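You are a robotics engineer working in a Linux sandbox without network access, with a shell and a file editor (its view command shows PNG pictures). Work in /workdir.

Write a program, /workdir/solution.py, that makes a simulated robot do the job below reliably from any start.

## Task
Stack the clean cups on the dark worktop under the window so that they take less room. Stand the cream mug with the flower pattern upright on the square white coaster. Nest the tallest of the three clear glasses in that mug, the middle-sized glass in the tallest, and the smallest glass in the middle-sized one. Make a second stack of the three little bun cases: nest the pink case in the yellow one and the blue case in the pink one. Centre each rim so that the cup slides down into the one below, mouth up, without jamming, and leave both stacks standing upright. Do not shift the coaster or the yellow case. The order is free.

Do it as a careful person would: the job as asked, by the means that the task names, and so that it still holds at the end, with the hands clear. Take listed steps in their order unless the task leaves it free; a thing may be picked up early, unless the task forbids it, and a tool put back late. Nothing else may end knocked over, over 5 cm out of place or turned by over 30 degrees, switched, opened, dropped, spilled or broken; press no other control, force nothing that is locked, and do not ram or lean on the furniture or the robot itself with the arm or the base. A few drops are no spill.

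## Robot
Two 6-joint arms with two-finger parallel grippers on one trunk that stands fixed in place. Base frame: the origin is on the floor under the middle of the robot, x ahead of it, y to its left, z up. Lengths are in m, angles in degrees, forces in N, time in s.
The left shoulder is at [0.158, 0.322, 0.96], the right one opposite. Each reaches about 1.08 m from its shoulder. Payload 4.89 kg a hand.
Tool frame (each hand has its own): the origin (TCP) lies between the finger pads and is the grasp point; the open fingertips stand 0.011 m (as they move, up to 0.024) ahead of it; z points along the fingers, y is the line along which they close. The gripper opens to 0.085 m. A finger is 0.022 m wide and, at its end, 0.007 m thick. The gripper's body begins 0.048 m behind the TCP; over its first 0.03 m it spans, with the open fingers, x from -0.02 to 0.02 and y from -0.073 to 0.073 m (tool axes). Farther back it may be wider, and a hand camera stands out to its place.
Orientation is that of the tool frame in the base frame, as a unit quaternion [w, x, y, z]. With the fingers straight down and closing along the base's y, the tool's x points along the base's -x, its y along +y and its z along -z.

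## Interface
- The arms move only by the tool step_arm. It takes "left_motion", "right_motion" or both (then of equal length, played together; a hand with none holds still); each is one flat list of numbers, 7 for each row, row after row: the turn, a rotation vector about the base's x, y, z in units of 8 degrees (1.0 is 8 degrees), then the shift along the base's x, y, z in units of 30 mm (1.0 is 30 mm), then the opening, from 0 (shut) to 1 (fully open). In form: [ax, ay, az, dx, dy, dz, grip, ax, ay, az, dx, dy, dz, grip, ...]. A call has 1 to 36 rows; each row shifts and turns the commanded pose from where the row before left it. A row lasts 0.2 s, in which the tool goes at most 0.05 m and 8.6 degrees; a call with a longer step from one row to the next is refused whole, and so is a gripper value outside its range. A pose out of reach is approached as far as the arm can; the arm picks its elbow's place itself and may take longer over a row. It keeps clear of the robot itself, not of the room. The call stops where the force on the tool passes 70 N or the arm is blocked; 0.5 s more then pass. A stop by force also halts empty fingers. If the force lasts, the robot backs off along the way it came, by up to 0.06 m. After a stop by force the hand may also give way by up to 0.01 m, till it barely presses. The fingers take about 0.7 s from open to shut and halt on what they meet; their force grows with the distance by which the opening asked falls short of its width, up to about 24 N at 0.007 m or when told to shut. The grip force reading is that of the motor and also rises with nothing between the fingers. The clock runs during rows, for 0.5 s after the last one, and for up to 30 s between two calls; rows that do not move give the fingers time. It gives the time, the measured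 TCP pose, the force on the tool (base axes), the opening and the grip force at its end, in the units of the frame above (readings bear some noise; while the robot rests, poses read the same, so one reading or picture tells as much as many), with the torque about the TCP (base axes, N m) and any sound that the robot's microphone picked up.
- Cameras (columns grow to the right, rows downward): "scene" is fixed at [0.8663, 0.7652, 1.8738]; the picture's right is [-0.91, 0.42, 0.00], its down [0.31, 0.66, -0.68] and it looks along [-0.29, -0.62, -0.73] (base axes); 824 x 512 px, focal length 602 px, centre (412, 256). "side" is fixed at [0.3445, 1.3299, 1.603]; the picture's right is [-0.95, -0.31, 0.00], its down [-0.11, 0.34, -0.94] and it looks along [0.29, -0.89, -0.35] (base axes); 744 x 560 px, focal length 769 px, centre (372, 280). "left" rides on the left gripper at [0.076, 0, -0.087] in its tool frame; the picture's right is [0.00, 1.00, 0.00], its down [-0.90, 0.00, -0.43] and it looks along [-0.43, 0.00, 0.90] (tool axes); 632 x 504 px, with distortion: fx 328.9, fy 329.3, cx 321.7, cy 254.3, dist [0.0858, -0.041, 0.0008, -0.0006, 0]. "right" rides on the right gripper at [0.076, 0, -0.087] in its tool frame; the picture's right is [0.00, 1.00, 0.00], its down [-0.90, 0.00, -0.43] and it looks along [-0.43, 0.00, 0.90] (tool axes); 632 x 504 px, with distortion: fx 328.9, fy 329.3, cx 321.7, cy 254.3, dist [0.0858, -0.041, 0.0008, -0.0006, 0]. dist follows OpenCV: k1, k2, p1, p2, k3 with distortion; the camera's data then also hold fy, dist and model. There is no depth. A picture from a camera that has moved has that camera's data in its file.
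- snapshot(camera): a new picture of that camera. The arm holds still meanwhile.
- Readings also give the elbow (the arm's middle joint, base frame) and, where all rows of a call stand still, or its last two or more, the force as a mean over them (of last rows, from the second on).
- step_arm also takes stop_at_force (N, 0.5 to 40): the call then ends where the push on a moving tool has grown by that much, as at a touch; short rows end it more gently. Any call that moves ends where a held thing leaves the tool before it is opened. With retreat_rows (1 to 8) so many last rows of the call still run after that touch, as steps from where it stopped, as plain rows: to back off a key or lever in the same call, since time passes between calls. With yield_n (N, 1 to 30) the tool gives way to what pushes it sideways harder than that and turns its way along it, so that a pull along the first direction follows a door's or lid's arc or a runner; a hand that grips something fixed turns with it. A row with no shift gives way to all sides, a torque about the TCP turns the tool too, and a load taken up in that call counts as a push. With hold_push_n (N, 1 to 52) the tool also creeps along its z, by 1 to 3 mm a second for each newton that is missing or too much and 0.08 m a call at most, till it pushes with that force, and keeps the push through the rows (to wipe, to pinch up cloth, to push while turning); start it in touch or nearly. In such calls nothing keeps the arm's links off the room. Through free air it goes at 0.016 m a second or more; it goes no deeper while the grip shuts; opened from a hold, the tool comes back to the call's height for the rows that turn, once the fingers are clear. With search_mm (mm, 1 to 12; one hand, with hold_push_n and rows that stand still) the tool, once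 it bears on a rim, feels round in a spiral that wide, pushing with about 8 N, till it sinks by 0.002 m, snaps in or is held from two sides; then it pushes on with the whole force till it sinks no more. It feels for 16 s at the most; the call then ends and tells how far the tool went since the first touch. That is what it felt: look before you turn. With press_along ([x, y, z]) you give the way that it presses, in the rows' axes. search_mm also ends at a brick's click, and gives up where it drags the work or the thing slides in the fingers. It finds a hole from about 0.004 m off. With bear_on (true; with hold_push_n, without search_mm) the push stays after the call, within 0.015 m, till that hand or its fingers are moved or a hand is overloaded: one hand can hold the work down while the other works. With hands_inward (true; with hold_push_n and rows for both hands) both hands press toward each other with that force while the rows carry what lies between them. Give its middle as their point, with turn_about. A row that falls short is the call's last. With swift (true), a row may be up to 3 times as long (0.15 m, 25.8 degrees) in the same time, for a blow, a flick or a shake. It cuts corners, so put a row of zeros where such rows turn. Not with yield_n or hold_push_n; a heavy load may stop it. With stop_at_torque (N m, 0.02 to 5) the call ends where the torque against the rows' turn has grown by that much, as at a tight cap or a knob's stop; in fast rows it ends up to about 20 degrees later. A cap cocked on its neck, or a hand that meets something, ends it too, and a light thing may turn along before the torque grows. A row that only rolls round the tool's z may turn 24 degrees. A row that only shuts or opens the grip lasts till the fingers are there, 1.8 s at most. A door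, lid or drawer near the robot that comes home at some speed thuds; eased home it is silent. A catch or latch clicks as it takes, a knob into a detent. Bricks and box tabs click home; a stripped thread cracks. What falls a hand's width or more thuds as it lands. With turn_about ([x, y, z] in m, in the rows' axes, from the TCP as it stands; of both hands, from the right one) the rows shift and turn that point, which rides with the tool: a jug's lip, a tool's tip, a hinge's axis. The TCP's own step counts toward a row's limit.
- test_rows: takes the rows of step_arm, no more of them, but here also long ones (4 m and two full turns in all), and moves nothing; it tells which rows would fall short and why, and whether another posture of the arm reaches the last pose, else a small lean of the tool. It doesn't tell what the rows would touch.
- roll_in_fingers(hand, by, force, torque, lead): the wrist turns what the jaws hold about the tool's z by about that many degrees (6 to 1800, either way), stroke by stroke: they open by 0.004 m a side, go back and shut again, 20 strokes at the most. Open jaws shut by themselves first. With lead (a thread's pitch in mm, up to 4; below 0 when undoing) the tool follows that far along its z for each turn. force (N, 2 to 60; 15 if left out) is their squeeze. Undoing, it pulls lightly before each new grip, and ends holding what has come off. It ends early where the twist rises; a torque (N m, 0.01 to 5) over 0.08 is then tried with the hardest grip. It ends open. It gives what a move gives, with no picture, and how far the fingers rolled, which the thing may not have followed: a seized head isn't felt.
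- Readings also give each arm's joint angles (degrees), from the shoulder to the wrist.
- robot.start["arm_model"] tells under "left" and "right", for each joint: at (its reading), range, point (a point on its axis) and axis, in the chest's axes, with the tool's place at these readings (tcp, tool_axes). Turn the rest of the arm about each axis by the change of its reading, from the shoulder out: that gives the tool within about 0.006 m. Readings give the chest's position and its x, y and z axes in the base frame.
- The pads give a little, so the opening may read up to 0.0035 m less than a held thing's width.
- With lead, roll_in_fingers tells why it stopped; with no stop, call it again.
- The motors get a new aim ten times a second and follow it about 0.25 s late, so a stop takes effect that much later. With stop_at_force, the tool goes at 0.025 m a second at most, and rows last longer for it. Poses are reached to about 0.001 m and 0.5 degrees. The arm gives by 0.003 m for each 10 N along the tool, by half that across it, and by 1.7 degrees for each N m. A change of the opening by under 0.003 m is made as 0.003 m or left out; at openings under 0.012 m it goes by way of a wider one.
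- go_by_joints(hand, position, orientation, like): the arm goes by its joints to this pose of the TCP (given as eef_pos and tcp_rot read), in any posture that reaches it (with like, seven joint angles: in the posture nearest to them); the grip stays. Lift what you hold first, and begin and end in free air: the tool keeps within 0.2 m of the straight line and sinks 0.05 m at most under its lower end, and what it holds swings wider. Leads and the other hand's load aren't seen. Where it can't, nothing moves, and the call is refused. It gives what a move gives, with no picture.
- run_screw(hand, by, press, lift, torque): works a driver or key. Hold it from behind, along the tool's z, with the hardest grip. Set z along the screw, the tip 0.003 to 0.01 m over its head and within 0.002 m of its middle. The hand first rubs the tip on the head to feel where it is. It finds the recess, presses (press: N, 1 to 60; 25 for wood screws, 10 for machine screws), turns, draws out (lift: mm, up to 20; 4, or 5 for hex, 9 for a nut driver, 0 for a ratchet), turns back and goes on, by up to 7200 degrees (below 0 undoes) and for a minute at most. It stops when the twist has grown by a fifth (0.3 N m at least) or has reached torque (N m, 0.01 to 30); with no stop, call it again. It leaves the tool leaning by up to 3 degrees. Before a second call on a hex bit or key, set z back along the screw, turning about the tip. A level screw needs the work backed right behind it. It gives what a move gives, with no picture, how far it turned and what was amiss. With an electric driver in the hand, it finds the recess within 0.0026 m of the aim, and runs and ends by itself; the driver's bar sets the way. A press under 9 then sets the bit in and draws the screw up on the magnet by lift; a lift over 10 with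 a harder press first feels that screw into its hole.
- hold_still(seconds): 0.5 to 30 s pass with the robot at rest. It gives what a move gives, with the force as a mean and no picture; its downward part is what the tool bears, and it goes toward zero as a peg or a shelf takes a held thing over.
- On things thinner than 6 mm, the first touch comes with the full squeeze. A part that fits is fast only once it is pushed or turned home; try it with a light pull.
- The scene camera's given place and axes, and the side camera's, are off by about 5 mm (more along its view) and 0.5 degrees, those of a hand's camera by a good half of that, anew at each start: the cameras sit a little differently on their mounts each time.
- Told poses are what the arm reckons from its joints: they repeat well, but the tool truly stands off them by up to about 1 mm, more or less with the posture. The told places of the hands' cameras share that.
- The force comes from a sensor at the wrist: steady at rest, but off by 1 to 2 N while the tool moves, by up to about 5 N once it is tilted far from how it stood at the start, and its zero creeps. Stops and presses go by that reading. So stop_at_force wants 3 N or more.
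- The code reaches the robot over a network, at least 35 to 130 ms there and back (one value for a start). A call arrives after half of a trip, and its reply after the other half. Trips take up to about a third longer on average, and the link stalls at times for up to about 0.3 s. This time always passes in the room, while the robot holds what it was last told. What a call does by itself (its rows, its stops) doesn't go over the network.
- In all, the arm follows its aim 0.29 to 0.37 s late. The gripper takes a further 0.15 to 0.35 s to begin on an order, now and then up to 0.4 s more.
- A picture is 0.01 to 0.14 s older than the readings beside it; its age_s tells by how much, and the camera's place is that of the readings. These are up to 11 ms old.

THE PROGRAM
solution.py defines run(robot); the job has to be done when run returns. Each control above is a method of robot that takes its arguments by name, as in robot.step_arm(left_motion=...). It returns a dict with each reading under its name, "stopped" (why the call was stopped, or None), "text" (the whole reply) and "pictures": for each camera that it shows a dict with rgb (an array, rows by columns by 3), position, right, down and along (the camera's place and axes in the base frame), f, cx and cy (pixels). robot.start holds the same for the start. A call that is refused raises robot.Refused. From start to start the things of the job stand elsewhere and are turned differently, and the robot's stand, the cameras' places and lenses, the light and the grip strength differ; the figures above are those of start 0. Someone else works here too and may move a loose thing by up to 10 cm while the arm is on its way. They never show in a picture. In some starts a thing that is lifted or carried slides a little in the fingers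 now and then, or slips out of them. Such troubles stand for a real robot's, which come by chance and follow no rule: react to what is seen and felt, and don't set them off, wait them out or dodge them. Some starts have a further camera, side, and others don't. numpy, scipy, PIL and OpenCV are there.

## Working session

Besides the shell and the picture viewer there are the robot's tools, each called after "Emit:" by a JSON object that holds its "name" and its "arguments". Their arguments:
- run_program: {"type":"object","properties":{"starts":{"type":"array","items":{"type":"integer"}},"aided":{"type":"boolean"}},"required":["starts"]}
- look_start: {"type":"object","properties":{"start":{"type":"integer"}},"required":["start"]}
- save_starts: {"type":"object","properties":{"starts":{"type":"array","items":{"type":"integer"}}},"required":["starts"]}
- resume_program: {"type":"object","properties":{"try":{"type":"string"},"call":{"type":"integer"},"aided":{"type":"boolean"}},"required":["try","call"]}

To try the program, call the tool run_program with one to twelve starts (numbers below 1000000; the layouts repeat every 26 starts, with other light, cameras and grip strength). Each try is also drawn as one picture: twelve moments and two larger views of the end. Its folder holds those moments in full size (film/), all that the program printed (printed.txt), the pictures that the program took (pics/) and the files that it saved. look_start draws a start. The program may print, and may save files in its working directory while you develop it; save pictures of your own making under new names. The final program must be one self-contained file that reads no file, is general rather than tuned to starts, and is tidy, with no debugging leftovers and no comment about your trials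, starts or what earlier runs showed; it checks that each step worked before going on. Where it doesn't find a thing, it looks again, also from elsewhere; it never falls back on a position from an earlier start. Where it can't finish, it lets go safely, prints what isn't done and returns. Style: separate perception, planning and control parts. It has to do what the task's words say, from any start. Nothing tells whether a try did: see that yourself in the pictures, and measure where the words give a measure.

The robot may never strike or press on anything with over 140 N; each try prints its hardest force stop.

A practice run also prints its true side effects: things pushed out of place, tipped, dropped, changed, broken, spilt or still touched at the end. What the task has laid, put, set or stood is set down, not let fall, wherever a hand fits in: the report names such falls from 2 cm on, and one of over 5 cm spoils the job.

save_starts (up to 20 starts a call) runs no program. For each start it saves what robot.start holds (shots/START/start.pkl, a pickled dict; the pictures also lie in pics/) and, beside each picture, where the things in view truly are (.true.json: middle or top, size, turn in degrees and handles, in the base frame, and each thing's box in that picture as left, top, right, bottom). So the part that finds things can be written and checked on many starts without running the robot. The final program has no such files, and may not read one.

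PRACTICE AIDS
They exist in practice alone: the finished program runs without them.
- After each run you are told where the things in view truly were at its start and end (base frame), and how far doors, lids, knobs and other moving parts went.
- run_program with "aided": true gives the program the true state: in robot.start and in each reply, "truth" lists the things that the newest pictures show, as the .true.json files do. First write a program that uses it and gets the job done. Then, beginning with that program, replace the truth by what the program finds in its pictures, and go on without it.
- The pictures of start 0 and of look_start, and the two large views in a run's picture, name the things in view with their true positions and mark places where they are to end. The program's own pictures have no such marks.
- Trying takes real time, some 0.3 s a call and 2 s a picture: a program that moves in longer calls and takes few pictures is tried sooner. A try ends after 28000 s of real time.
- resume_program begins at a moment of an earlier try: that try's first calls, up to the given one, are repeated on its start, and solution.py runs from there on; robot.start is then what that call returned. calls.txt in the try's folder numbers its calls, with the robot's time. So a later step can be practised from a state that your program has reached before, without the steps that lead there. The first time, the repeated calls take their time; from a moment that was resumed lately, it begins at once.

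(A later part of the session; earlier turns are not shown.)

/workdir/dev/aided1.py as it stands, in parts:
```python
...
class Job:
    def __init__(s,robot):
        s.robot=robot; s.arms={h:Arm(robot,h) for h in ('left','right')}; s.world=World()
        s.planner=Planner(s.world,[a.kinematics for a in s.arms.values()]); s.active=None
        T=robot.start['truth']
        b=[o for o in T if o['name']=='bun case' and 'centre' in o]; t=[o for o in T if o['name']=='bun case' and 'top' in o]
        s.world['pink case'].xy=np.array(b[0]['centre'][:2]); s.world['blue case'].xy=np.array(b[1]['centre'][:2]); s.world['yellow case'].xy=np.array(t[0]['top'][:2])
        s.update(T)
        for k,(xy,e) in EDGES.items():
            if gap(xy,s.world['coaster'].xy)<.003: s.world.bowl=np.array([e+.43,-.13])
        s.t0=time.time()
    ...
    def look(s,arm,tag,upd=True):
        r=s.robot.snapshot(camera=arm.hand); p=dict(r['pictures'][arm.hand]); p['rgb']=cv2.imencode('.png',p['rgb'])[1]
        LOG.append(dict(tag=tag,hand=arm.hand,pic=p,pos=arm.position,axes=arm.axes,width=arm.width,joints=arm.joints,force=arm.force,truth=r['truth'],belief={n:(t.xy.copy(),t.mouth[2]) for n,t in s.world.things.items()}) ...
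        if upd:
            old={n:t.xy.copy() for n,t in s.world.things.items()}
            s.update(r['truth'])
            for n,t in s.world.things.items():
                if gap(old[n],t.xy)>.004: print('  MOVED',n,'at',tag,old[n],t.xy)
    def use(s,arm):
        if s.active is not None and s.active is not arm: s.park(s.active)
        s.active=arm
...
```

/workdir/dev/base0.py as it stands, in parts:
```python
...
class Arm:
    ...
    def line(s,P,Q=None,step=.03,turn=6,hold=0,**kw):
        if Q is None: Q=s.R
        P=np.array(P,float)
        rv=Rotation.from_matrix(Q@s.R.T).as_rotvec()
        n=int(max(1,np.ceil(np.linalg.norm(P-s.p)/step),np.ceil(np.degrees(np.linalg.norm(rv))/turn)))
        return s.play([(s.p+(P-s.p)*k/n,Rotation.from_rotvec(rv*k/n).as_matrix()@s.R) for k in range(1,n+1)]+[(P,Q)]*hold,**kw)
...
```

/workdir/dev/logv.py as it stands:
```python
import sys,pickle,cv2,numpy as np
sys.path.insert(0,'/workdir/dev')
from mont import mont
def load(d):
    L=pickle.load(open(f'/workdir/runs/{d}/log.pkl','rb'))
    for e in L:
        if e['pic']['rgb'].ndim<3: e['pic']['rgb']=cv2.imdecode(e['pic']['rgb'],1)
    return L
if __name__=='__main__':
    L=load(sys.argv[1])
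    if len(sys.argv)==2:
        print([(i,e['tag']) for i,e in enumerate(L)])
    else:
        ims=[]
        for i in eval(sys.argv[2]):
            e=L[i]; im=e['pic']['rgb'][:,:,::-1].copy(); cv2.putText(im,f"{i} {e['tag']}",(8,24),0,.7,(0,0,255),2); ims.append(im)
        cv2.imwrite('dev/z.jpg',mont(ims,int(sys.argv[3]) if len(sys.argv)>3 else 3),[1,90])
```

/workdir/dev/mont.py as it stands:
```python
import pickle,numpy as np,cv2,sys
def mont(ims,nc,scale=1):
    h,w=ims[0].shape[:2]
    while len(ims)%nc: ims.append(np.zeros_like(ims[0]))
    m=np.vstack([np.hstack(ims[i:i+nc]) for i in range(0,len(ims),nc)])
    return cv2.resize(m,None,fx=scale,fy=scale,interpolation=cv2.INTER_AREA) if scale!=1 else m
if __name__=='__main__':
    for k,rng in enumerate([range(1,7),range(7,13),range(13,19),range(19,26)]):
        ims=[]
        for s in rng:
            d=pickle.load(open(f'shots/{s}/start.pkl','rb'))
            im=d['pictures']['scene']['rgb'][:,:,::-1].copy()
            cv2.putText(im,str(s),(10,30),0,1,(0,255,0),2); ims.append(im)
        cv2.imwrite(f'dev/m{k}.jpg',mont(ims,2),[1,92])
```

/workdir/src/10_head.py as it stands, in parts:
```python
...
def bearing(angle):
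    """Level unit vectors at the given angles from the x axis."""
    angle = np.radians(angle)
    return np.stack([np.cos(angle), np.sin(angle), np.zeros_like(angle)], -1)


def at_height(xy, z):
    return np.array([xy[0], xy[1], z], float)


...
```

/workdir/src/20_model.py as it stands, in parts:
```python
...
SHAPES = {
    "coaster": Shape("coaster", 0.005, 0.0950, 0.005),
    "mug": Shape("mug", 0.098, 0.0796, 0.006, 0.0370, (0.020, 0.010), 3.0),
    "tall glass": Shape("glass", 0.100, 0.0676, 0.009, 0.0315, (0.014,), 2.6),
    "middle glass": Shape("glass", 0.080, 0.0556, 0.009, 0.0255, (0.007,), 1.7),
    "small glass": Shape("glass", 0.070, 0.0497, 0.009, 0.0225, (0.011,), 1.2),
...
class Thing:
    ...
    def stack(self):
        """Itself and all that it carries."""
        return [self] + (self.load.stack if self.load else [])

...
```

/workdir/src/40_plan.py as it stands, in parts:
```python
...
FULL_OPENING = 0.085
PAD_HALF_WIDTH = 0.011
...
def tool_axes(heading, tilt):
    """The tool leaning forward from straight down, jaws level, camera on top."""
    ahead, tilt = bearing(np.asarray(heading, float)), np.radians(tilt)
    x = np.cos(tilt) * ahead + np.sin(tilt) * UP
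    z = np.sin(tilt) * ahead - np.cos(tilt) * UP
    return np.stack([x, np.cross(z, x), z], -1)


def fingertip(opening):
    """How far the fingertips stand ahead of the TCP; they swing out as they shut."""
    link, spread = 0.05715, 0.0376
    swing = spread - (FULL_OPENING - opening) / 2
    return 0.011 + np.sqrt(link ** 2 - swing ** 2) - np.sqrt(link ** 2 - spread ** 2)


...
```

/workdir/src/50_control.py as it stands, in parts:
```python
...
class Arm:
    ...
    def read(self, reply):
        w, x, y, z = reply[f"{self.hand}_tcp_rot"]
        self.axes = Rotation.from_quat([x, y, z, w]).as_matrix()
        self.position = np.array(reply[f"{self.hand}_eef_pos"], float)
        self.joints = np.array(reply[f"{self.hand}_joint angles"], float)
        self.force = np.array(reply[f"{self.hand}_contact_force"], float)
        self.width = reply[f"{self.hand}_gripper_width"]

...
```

View /workdir/dev/za.jpg

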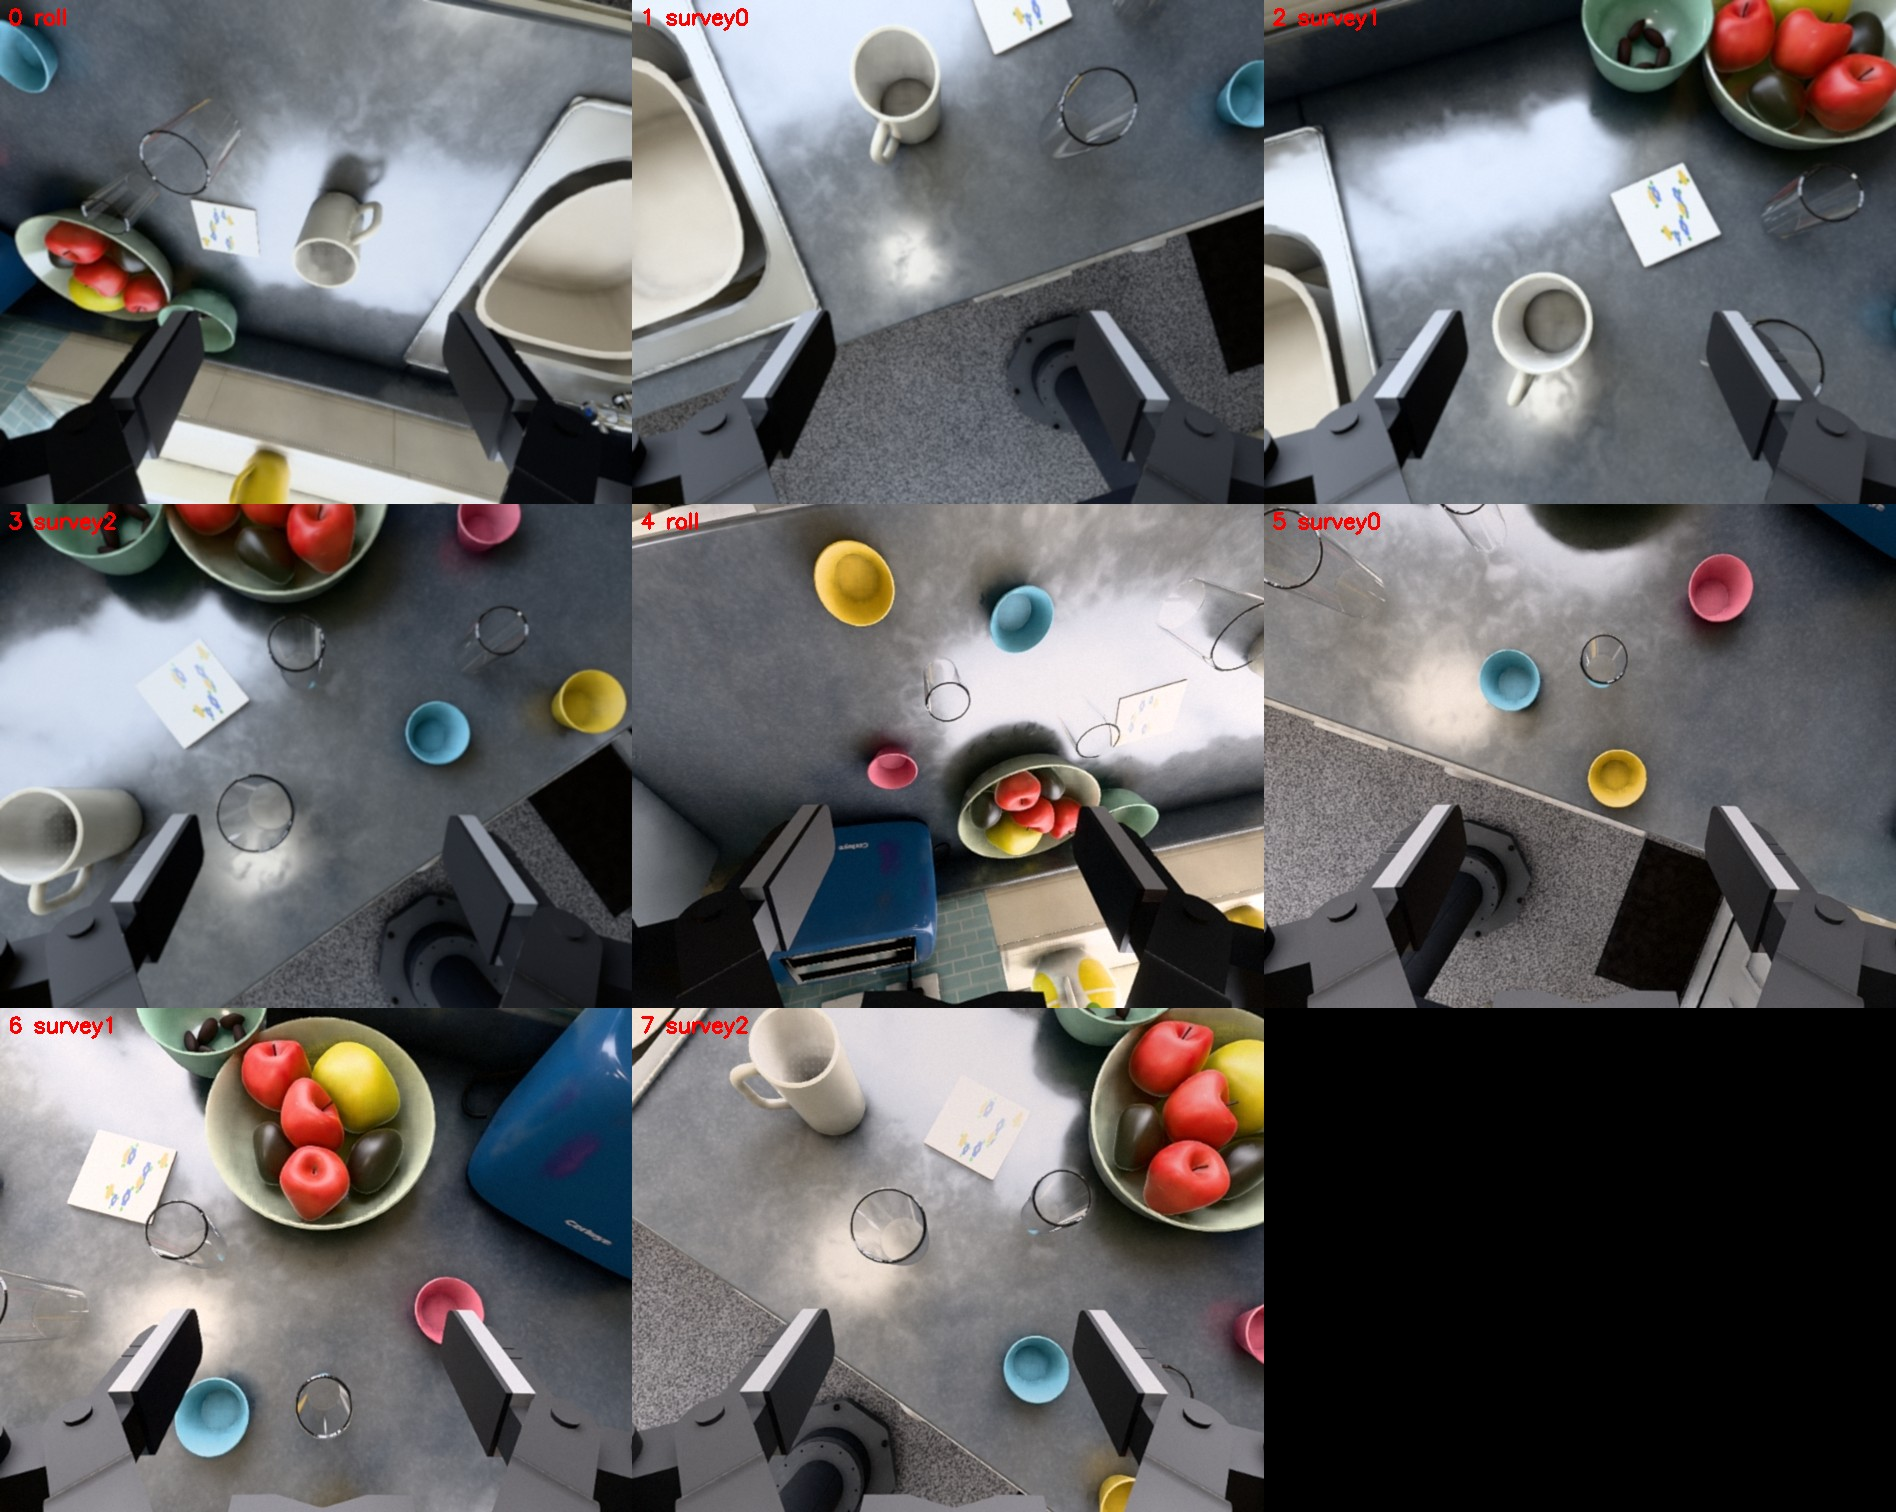

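View /workdir/dev/zb.jpg

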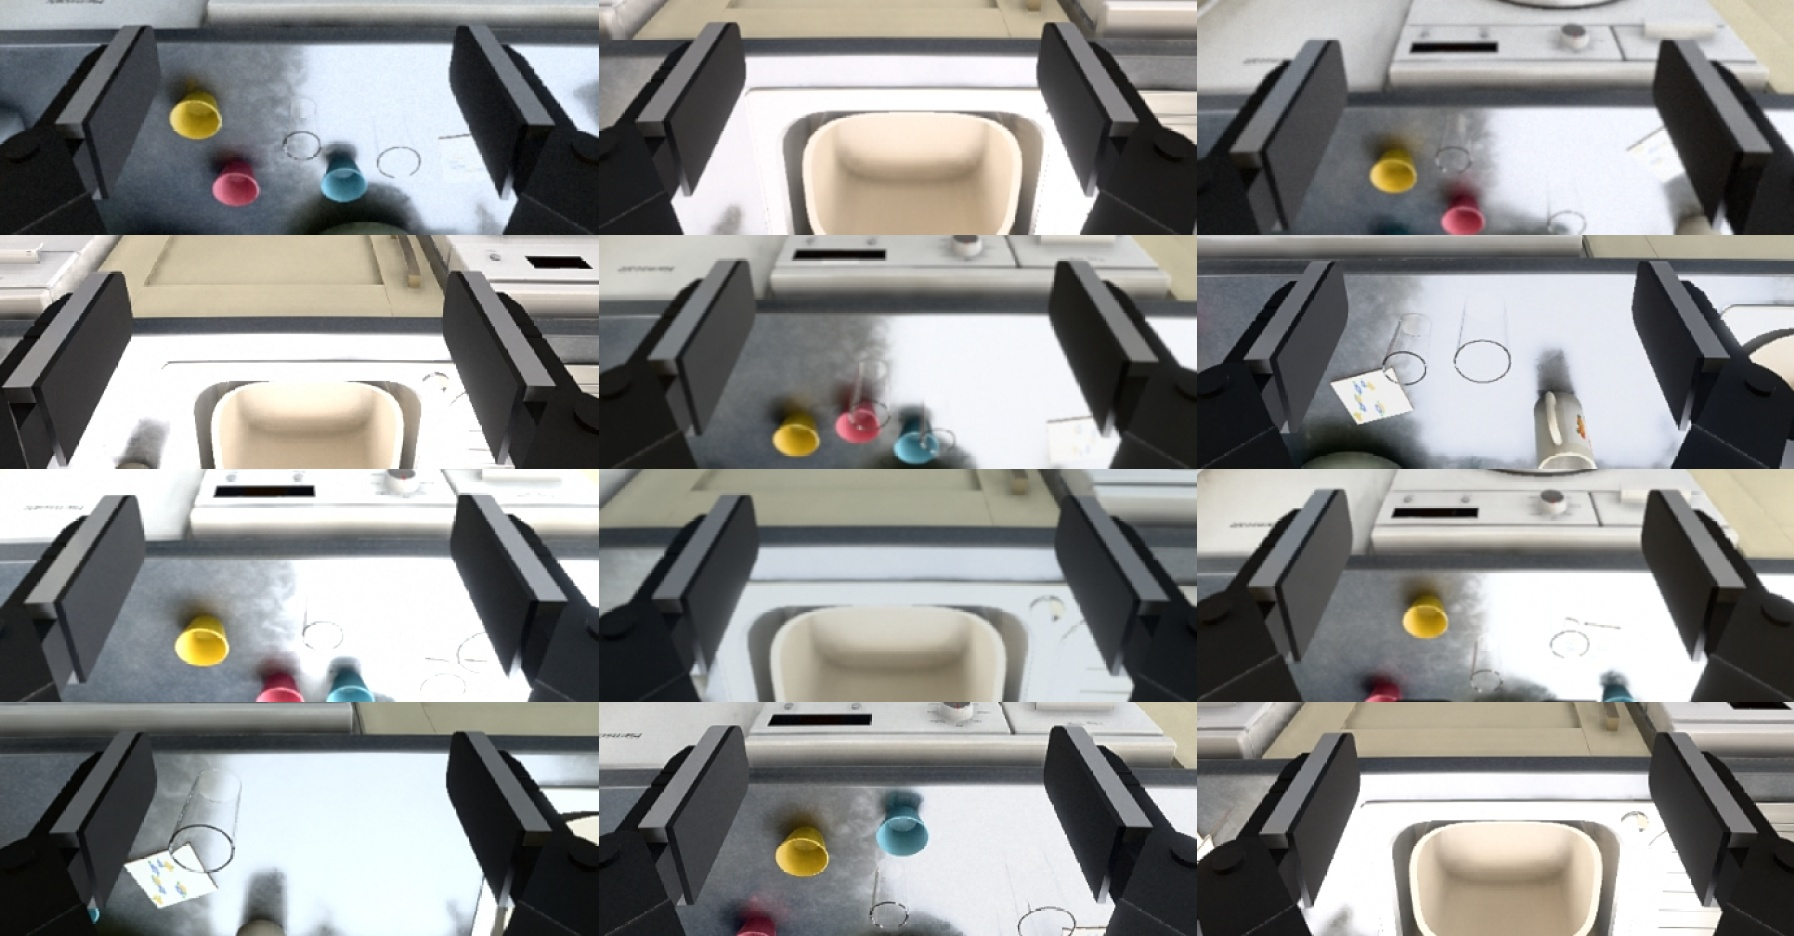

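```bash
cd /workdir; cat > dev/q.py <<'E'
import sys; sys.path.insert(0,'dev')
from logv import *
ims=[]
for d,ids in (('004_start1',[12,19,26,14,21,28]),('004_start21',[12,19,26,14,21,28]),('004_start16',[14,21,28,16,23,30])):
    L=load(d)
    for i in ids: ims.append(L[i]['pic']['rgb'][220:480,190:450,::-1])
cv2.imwrite('dev/z.jpg',mont(ims,6,1.25),[1,92])
E
python dev/q.py
```

```text
(no output)
```

View /workdir/dev/z.jpg

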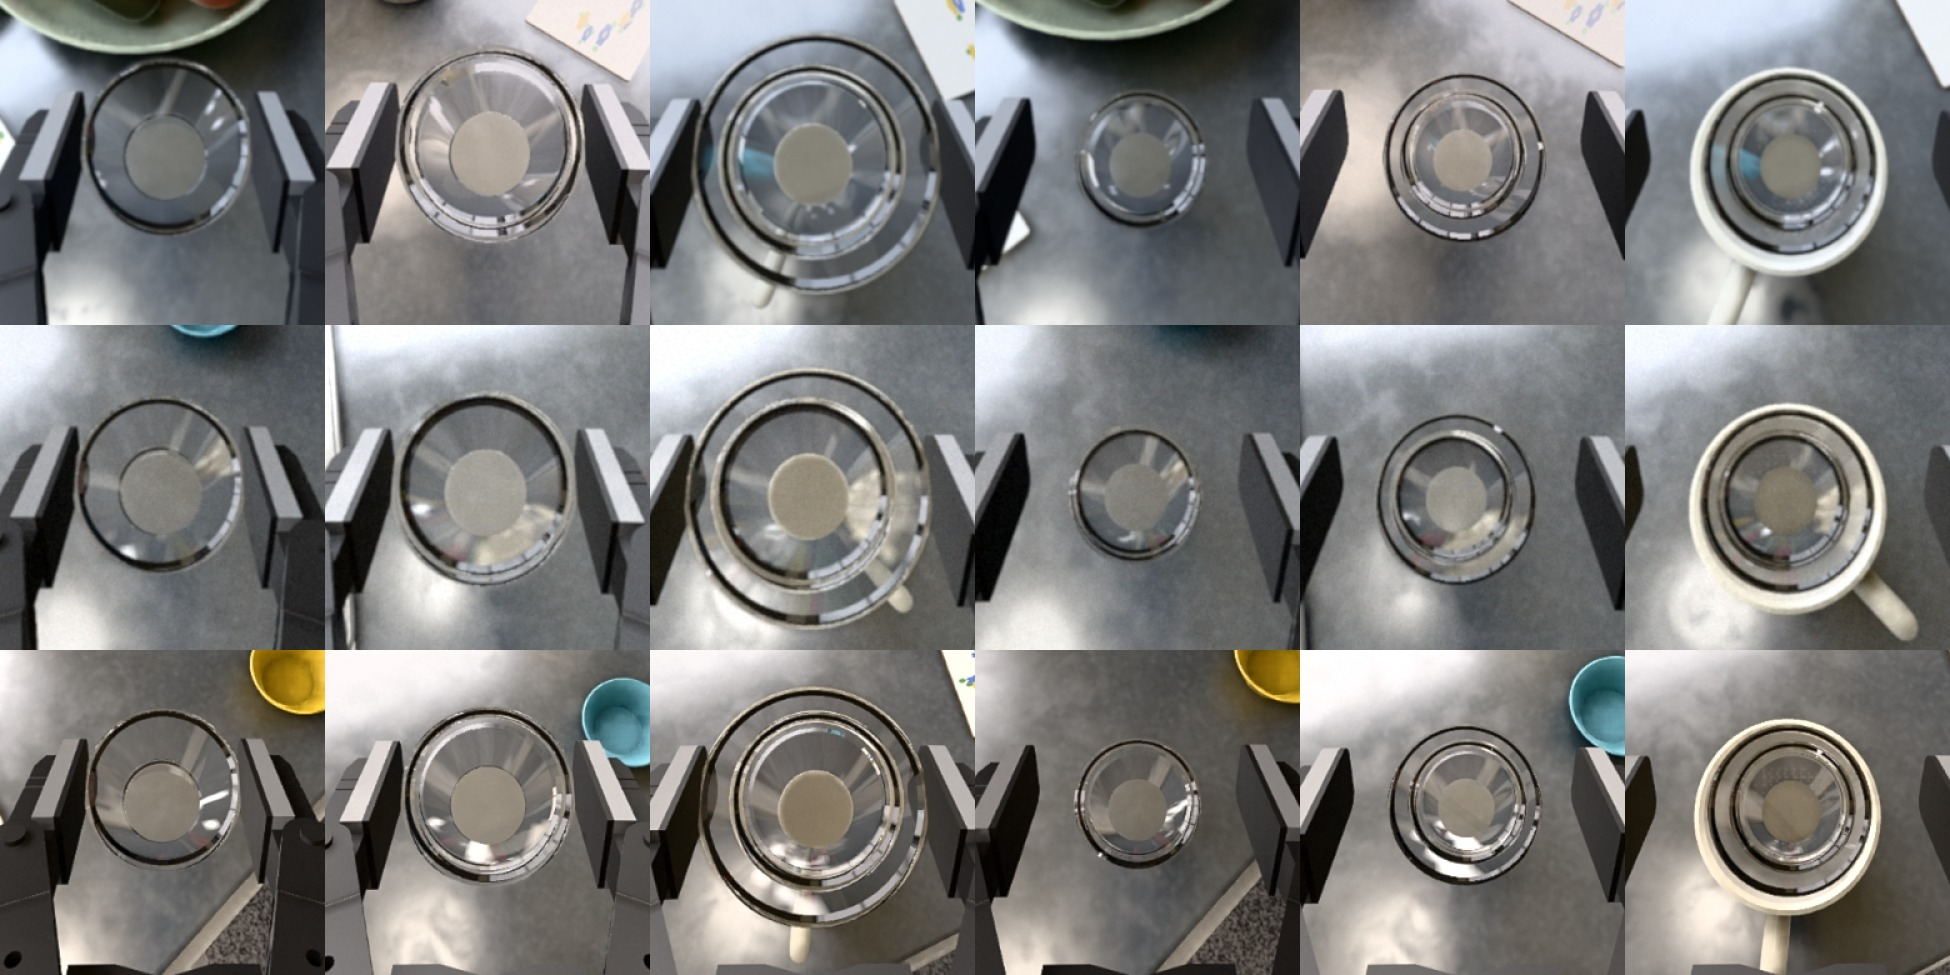

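```bash
cd /workdir; cat > src/30_see.py <<'E'
# ======================================================================
# Perception: outlines in pictures that are redrawn as seen from above
# ======================================================================

SURVEY_AREA = ((0.56, -0.56), (1.34, 0.50))
CASE_HUES = {"yellow case": 48.0, "pink case": 346.0, "blue case": 194.0}
LEAST_MATCH = {"coaster": 0.22, "mug": 0.22, "glass": 0.22, "case": 0.22, "bowl": 0.15}


class View:
    """A hand camera's picture, with the tool's pose and opening at the time."""

    def __init__(self, picture, tool_position, tool_axes, opening, mount_error):
        self.rgb = picture["rgb"].astype(np.float32)
        self.axes = np.array([picture["right"], picture["down"], picture["along"]]).T
        self.told_position = np.array(picture["position"])
        self.focal = np.array([picture["f"], picture.get("fy", picture["f"])])
        self.centre = np.array([picture["cx"], picture["cy"]])
        self.distortion = picture.get("dist", np.zeros(5))
        self.tool_position, self.tool_axes, self.opening = tool_position, tool_axes, opening
        self.correct(mount_error)

    def correct(self, mount_error):
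        """Allow for the camera sitting so far off its told place, in tool axes."""
        self.position = self.told_position + self.tool_axes @ mount_error
        self.open_to_room = np.ones(self.rgb.shape[:2], np.uint8)
        for part in finger_parts(self.opening):
            corners = self.project(self.from_tool(part)).astype(np.int32)
            cv2.fillConvexPoly(self.open_to_room, cv2.convexHull(corners), 0)

    def from_tool(self, points):
        return self.tool_position + points @ self.tool_axes.T

    def project(self, points):
        local = (points - self.position) @ self.axes
        x, y = (np.clip(local[..., i] / np.maximum(local[..., 2], 1e-3), -1.3, 1.3) for i in (0, 1))
        k1, k2, p1, p2, k3 = self.distortion
        r2 = x * x + y * y
        gain = 1 + r2 * (k1 + r2 * (k2 + r2 * k3))
        bent = np.stack([x * gain + 2 * p1 * x * y + p2 * (r2 + 2 * x * x),
                         y * gain + 2 * p2 * x * y + p1 * (r2 + 2 * y * y)], -1)
        return (bent * self.focal + self.centre).astype(np.float32)

    def sample(self, points):
        """The colours at a grid of points, and which of them are in sight."""
        pixels = self.project(points)
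        return (cv2.remap(self.rgb, pixels, None, cv2.INTER_LINEAR, borderMode=cv2.BORDER_REPLICATE),
                cv2.remap(self.open_to_room, pixels, None, cv2.INTER_NEAREST))


def finger_parts(opening):
    """Corners, in tool axes, of the pads and links that hide the room from the camera."""
    tip, side = fingertip(opening), opening / 2
    pad = [(x, side + y, tip - back) for x in (-0.012, 0.012)
           for y, back in ((-0.001, -0.001), (0.009, -0.001), (-0.001, 0.04), (0.018, 0.04))]
    link = [(x, y, z) for x in (-0.014, 0.020)
            for y, z in ((side - 0.002, tip - 0.04), (side + 0.022, tip - 0.034), (0.075, -0.06), (0.02, -0.06))]
    return [np.array(part) * [1, sign, 1] for part in (pad, link) for sign in (-1, 1)]


def find_mount_error(views):
    """Where a camera really sits, from the lit upper edges of its finger pads."""
    tip, side = fingertip(FULL_OPENING), FULL_OPENING / 2
    along = [(side, tip - back) for back in np.linspace(0.003, PAD_LENGTH - 0.002, 20)]
    across = [(side + out, tip - PAD_LENGTH) for out in np.linspace(0.001, 0.0055, 10)]
    edge = np.array([(PAD_HALF_WIDTH, y, z) for y, z in along + across])
    inward = np.array([(0.0, 1.0, 0.0)] * len(along) + [(0.0, 0.0, 1.0)] * len(across))
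    edge, inward = (np.concatenate([points, points * [1, -1, 1]]) for points in (edge, inward))

    def contrast(errors, reach):
        total = 0.0
        for view in views:
            for sign in (1, -1):
                points = view.from_tool(edge + sign * reach * inward - errors[:, None])
                total = total + sign * view.sample(points)[0].mean((1, 2))
        return total

    error = np.zeros(3)
    for step, count in ((0.0008, 12), (0.0003, 4), (0.0001, 4)):
        offsets = step * np.arange(-count, count + 1)
        errors = error + np.stack(np.meshgrid(offsets, offsets, offsets), -1).reshape(-1, 3)
        error = errors[np.argmax(contrast(errors, max(step, 0.0004)))]
    return error


class Chart:
    """What some views show on one level, laid over each other on a grid of places."""

    def __init__(self, views, low, high, level, step, faint=3.0):
        self.low, self.step = np.array(low[:2]), step
        self.places = np.stack(np.meshgrid(np.arange(low[0], high[0], step),
                                           np.arange(low[1], high[1], step), indexing="ij"), -1)
        points = np.dstack([self.places, np.full(self.places.shape[:2], level)]).astype(np.float32)
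        edges, colours, count = 0.0, 0.0, 0.0
        for view in views:
            rgb, seen = view.sample(points)
            smooth = cv2.GaussianBlur(rgb, (0, 0), 0.0006 / step)
            dx, dy = np.gradient(smooth, step * 1000, axis=(0, 1))
            strength = (dx * dx + dy * dy).mean(-1) + faint ** 2
            edges = edges + seen * ((dx + 1j * dy) ** 2).mean(-1) / strength
            colours = colours + seen[..., None] * rgb
            count = count + seen.astype(np.float32)
        self.edges = (edges / (count + 0.25 * (len(views) > 1) + 1e-6)).astype(np.complex64)
        self.colours = colours / (count[..., None] + 1e-6)
        self.seen = count > 0

    @classmethod
    def around(cls, views, xy, radius, level, step, **options):
        return cls(views, xy[:2] - radius, xy[:2] + radius, level, step, **options)

    def match(self, points, normals):
        """For each place, how well edges follow an outline that is centred there."""
        size = int(np.abs(points).max() / self.step) + 2
        cells = points / self.step + size
        corner = np.floor(cells).astype(int)
        kernel = np.zeros((2 * size + 1, 2 * size + 1), np.complex64)
        for offset in np.ndindex(2, 2):
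            share = np.prod(1 - np.abs(cells - corner - offset), -1)
            np.add.at(kernel, tuple((corner + offset).T), share * np.exp(2j * np.radians(normals)) / len(points))
        return sum(cv2.filter2D(part(self.edges), -1, part(kernel), borderType=cv2.BORDER_CONSTANT)
                   for part in (np.real, np.imag))

    def share(self, mask, radius):
        """For each place, the share of the mask among what is seen within a radius."""
        size = 2 * int(radius / self.step) + 1
        disc = cv2.getStructuringElement(cv2.MORPH_ELLIPSE, (size, size)).astype(np.float32)
        hits, seen = (cv2.filter2D(m.astype(np.float32), -1, disc / disc.sum()) for m in (mask & self.seen, self.seen))
        return hits / np.maximum(seen, 0.3)

    def peak(self, scores):
        """The best place, between the cells, and its score."""
        cell = np.array(np.unravel_index(np.argmax(scores), scores.shape))
        best, shift = scores[tuple(cell)], np.zeros(2)
        if np.all((cell > 0) & (cell < np.array(scores.shape) - 1)):
            for axis, step in enumerate(np.eye(2, dtype=int)):
                before, after = scores[tuple(cell - step)], scores[tuple(cell + step)]
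                shift[axis] = (after - before) / (2 * (2 * best - before - after) + 1e-9)
        return self.low + (cell + shift) * self.step, float(best)


def circles(*radii):
    """An outline: points round the origin and the angles of their normals."""
    angles = np.arange(0.0, 360.0, 1.5)
    return np.concatenate([radius * bearing(angles)[:, :2] for radius in radii]), np.tile(angles, len(radii))


def square(width, yaw):
    normals = np.repeat(yaw + np.arange(0.0, 360.0, 90.0), 60)
    along = np.tile(np.linspace(-0.5, 0.5, 60), 4)[:, None]
    return width * (bearing(normals) / 2 + along * bearing(normals + 90))[:, :2], normals


E
cat > dev/lib.py <<'E'
import sys,pickle,time; sys.path.insert(0,'/workdir/dev')
from logv import load,mont
for f in ['10_head','20_model','30_see','40_plan','50_control']:
    exec(compile(open(f'/workdir/src/{f}.py').read(),f'/workdir/src/{f}.py','exec'))
np.set_printoptions(precision=4,suppress=True,linewidth=200)
def view(e,err=np.zeros(3)): return View(e['pic'],e['pos'],e['axes'],e['width'],err)
TN={'mug':'flowered mug','coaster':'coaster','tall glass':'tumbler','middle glass':'juice glass','small glass':'sherry glass'}
def true(e,name):
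    for o in e['truth']:
        if o['name']==TN.get(name) and 'centre' in o:
            xy=np.array(o['centre'][:2])
            if name=='mug': xy=xy-.0192*bearing(o['yaw'])[:2]
            return at_height(xy,o['centre'][2]+SHAPES[name].height/2),o['yaw']
    return None,None
E
cat > dev/q.py <<'E'
exec(open('dev/lib.py').read())
PAD_LENGTH=.0375
ims=[]
for d in ['004_start1','004_start21','004_start16','005_start3']:
    L=load(d)
    for h in('left','right'):
        E=[e for e in L if e['hand']==h and e['width']>.084 and e['tag']!='roll']
        if not E: continue
        t=time.time(); errs=[find_mount_error([view(e)]) for e in E[:5]]; t=time.time()-t
        err=np.mean(errs,0)
        print(d,h,np.round(err*1000,2),np.round(np.std(errs,0)*1000,2),round(t,1))
        v=view(E[0],err); im=cv2.resize(E[0]['pic']['rgb'][:,:,::-1],None,fx=2,fy=2)
        cs,_=cv2.findContours(cv2.resize(1-v.open_to_room,None,fx=2,fy=2),cv2.RETR_LIST,1); cv2.drawContours(im,cs,-1,(0,255,0))
        for sg in(1,-1):
            P=np.array([(.011,sg*y,z) for y,z in((.0425,.011),(.0425,.011-PAD_LENGTH),(.0495,.011-PAD_LENGTH),(.0495,.011))])
            for u in v.project(v.from_tool(P)): cv2.circle(im,tuple(np.round(u*2+.5).astype(int)),2,(0,0,255),-1)
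        ims.append(im[570:])
cv2.imwrite('dev/z.jpg',mont(ims[:4],1),[1,92])
E
python dev/q.py
```

```text
004_start1 left [-4.68  0.34  5.  ] [0.39 0.15 0.13] 1.2
004_start1 right [-6.06  0.6   2.38] [0.65 0.59 0.44] 1.1
004_start21 left [-1.6   2.16  5.02] [0.55 0.48 0.28] 1.1
004_start21 right [-2.52  0.6   0.46] [0.64 0.22 0.51] 1.0
004_start16 left [-1.08  2.2  -1.2 ] [2.38 1.78 3.69] 0.9
004_start16 right [-0.92  0.88 -3.48] [0.26 0.17 0.27] 0.9
005_start3 left [-0.2   0.47  3.65] [0.12 0.04 0.11] 0.8
005_start3 right [-1.98 -0.52  3.98] [0.04 0.08 0.33] 0.8
```

View /workdir/dev/z.jpg

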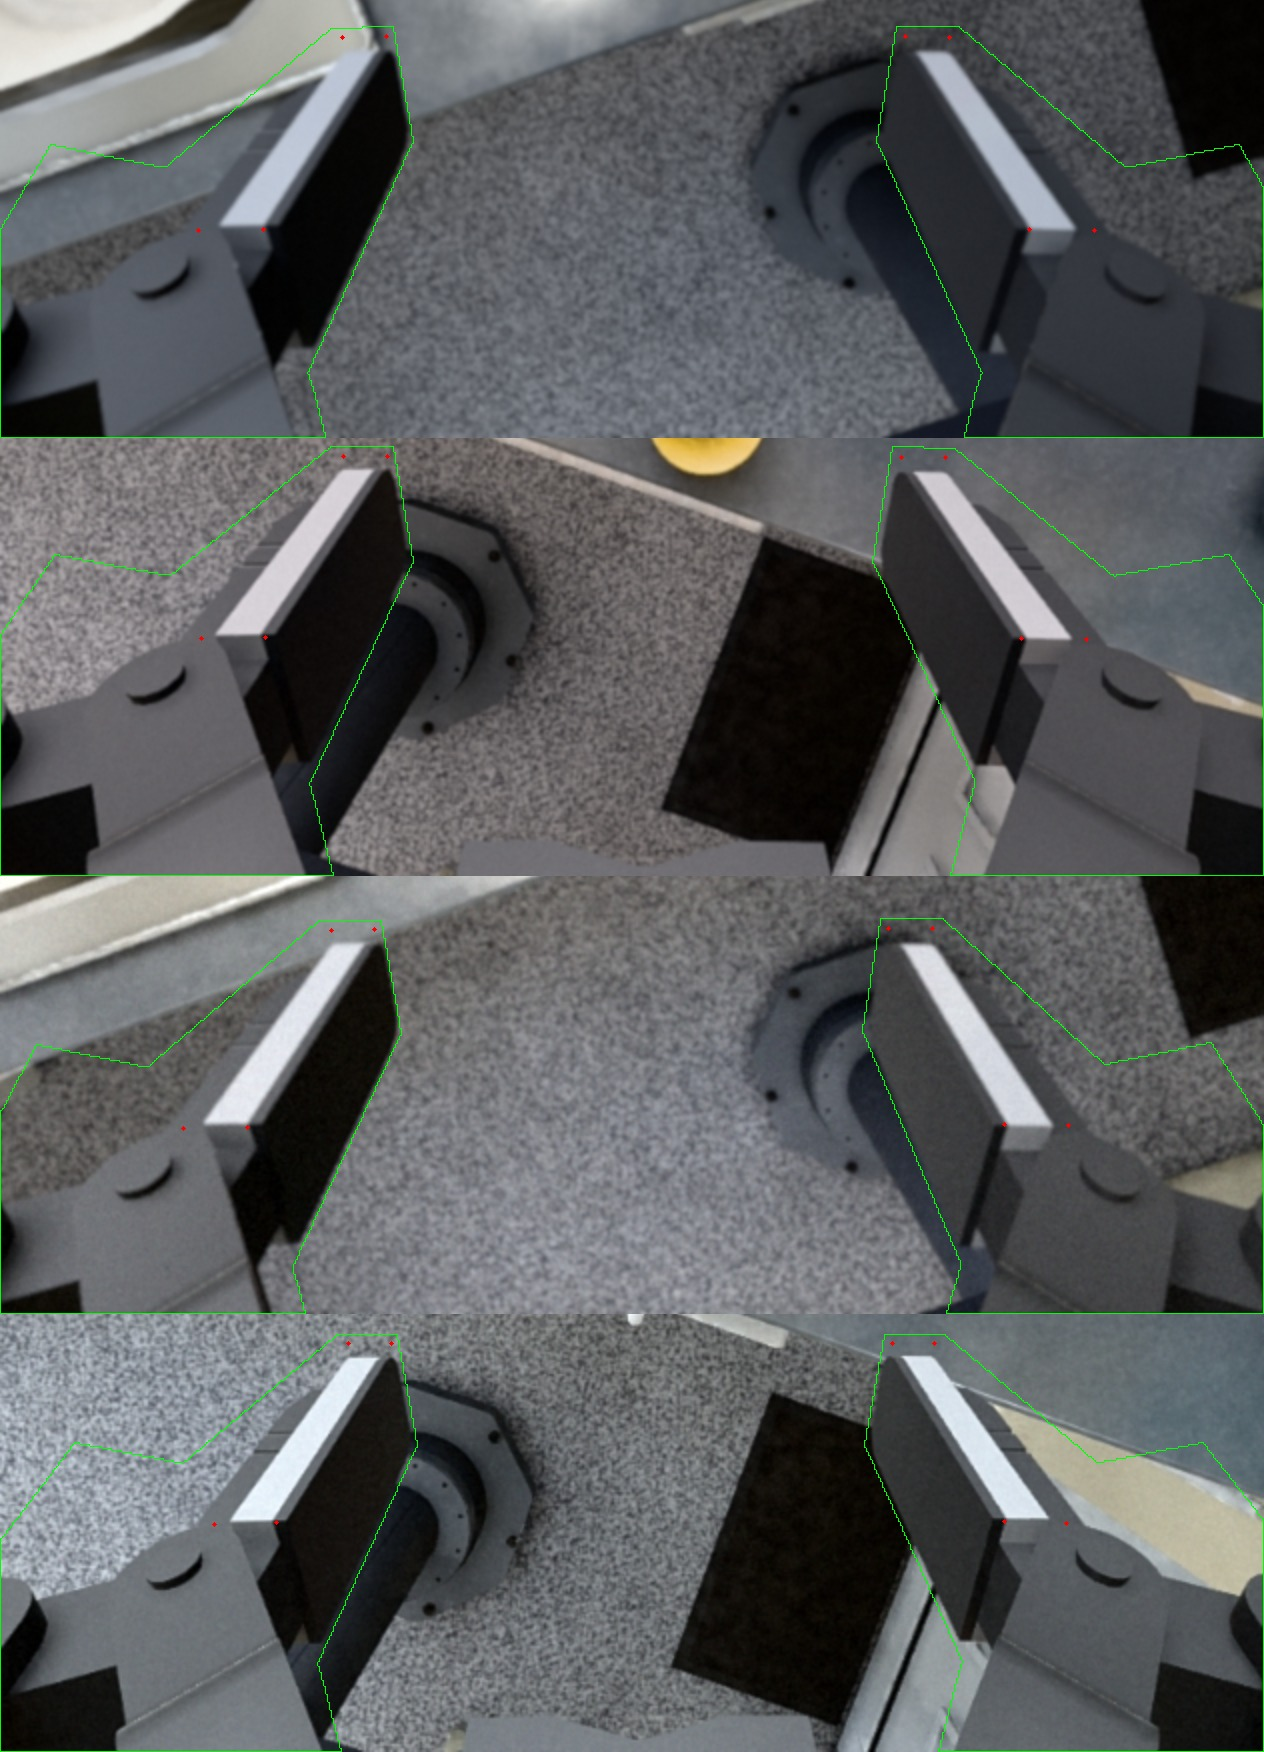

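```bash
cd /workdir; cat > dev/q.py <<'E'
exec(open('dev/lib.py').read())
import matplotlib; matplotlib.use('Agg'); import matplotlib.pyplot as plt
fig,ax=plt.subplots(5,2,figsize=(16,14))
R=np.arange(.015,.045,.00025)
for d in ['004_start1','004_start21','004_start16']:
    L=load(d)
    for e in L:
        k,_,n=e['tag'].partition(':')
        if not(k=='target' or (k in('hover','at') and n in('small glass','pink case'))): continue
        if 'case' in n: p=at_height(e['belief'][n][0],.941)
        else: p,_=true(e,n)
        v=view(e); c=Chart.around([v],p,.06,p[2],.0005)
        r0=SHAPES[n].rim
        xy,s=c.peak(c.match(*circles(r0-.001,r0,r0+.001)))
        an=np.arange(0,360,2.); P=(xy+R[:,None,None]*bearing(an)[:,:2]-c.low)/c.step
        f=ndimage.map_coordinates(c.edges.real,[P[...,0],P[...,1]],order=1)*np.cos(2*np.radians(an))+ndimage.map_coordinates(c.edges.imag,[P[...,0],P[...,1]],order=1)*np.sin(2*np.radians(an))
        g=ndimage.map_coordinates(c.colours.mean(-1),[P[...,0],P[...,1]],order=1)
        i={'small glass':0,'middle glass':1,'tall glass':2,'mug':3}.get(n,4)
        ax[i,0].plot(R*1000,f.mean(1),label=d[4:]+e['tag']); ax[i,1].plot(R*1000,np.median(g,1)); ax[i,0].legend(fontsize=7); ax[i,0].grid(True); ax[i,1].grid(True)
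        print(d,e['tag'],e['hand'],np.round((xy-p[:2])*1000,1),round(s,2))
plt.tight_layout(); plt.savefig('dev/z.png',dpi=80)
E
python dev/q.py
```

```text
Traceback (most recent call last):
  File "/workdir/dev/q.py", line 2, in <module>
    import matplotlib; matplotlib.use('Agg'); import matplotlib.pyplot as plt
    ^^^^^^^^^^^^^^^^^
ModuleNotFoundError: No module named 'matplotlib'
```

```bash
cd /workdir; cat >> dev/lib.py <<'E'
def plot(xs,curves,lo,hi,title='',w=800,h=220):
    im=np.full((h,w,3),255,np.uint8); X=lambda x:((x-xs[0])/(xs[-1]-xs[0])*(w-1)).astype(int)
    for x in np.arange(np.ceil(xs[0]),xs[-1]):
        u=int(X(np.array(x))); cv2.line(im,(u,0),(u,h),(225,)*3)
        if x%2==0: cv2.putText(im,str(int(x)),(u-8,h-4),0,.4,(0,0,0))
    rs=np.random.RandomState(1)
    for c in curves: cv2.polylines(im,[np.stack([X(xs),((hi-c)/(hi-lo)*h).astype(int)],-1).astype(np.int32)],False,tuple(int(v) for v in rs.randint(0,200,3)),1,cv2.LINE_AA)
    cv2.putText(im,title,(5,15),0,.5,(0,0,255)); return im
E
cat > dev/q.py <<'E'
exec(open('dev/lib.py').read())
R=np.arange(.015,.045,.00025); C=[[] for i in range(10)]
for d in ['004_start1','004_start21','004_start16']:
    L=load(d)
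    for e in L:
        k,_,n=e['tag'].partition(':')
        if not(k=='target' or (k in('hover','at') and n in('small glass','pink case'))): continue
        if 'case' in n: p=at_height(e['belief'][n][0],.941)
        else: p,_=true(e,n)
        v=view(e); c=Chart.around([v],p,.06,p[2],.0005)
        r0=SHAPES[n].rim
        xy,s=c.peak(c.match(*circles(r0-.001,r0,r0+.001)))
        an=np.arange(0,360,2.); P=(xy+R[:,None,None]*bearing(an)[:,:2]-c.low)/c.step
        f=ndimage.map_coordinates(c.edges.real,[P[...,0],P[...,1]],order=1)*np.cos(2*np.radians(an))+ndimage.map_coordinates(c.edges.imag,[P[...,0],P[...,1]],order=1)*np.sin(2*np.radians(an))
        g=ndimage.map_coordinates(c.colours.mean(-1),[P[...,0],P[...,1]],order=1)
        i={'small glass':0,'middle glass':1,'tall glass':2,'mug':3}.get(n,4)
        C[2*i].append(f.mean(1)); C[2*i+1].append(np.median(g,1))
        print(d,e['tag'],e['hand'],np.round((xy-p[:2])*1000,1),round(s,2))
cv2.imwrite('dev/z.png',mont([plot(R*1000,c,*((0,255) if i%2 else (-.3,1)),title=['small','middle','tall','mug','case'][i//2]) for i,c in enumerate(C)],2))
E
python dev/q.py
```

```text
004_start1 target:middle glass left [1.2 0.4] 0.78
004_start1 hover:small glass left [1.5 1. ] 0.76
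004_start1 at:small glass left [0.7 1.1] 0.73
004_start1 target:tall glass right [1.9 2.9] 0.7
004_start1 target:mug left [4.  1.7] 0.9
004_start1 target:yellow case right [0.9 3.4] 0.79
004_start1 hover:pink case right [-0.1  2.7] 0.76
004_start1 at:pink case right [-0.   2.2] 0.72
004_start21 target:middle glass left [-0.5  4.1] 0.79
004_start21 hover:small glass left [-0.6  4.1] 0.78
004_start21 at:small glass left [-0.5  4.1] 0.79
004_start21 target:tall glass left [-2.6  2.6] 0.78
004_start21 target:mug left [-3.1  3. ] 0.82
004_start21 target:yellow case right [0.3 0.5] 0.9
004_start21 hover:pink case right [-0.2  0.8] 0.9
004_start21 at:pink case right [-0.2  1. ] 0.89
004_start16 target:middle glass right [-0.4  7.5] 0.45
004_start16 target:middle glass left [2.  0.6] 0.79
004_start16 hover:small glass left [ 2.  -0.4] 0.78
004_start16 at:small glass left [ 1.9 -0.4] 0.81
004_start16 target:tall glass left [1.8 0.1] 0.88
004_start16 target:mug left [ 2.1 -0.5] 0.94
004_start16 target:yellow case right [1.8 1.4] 0.97
004_start16 hover:pink case right [2.1 0.7] 0.97
004_start16 at:pink case right [1.5 0.9] 0.94
```

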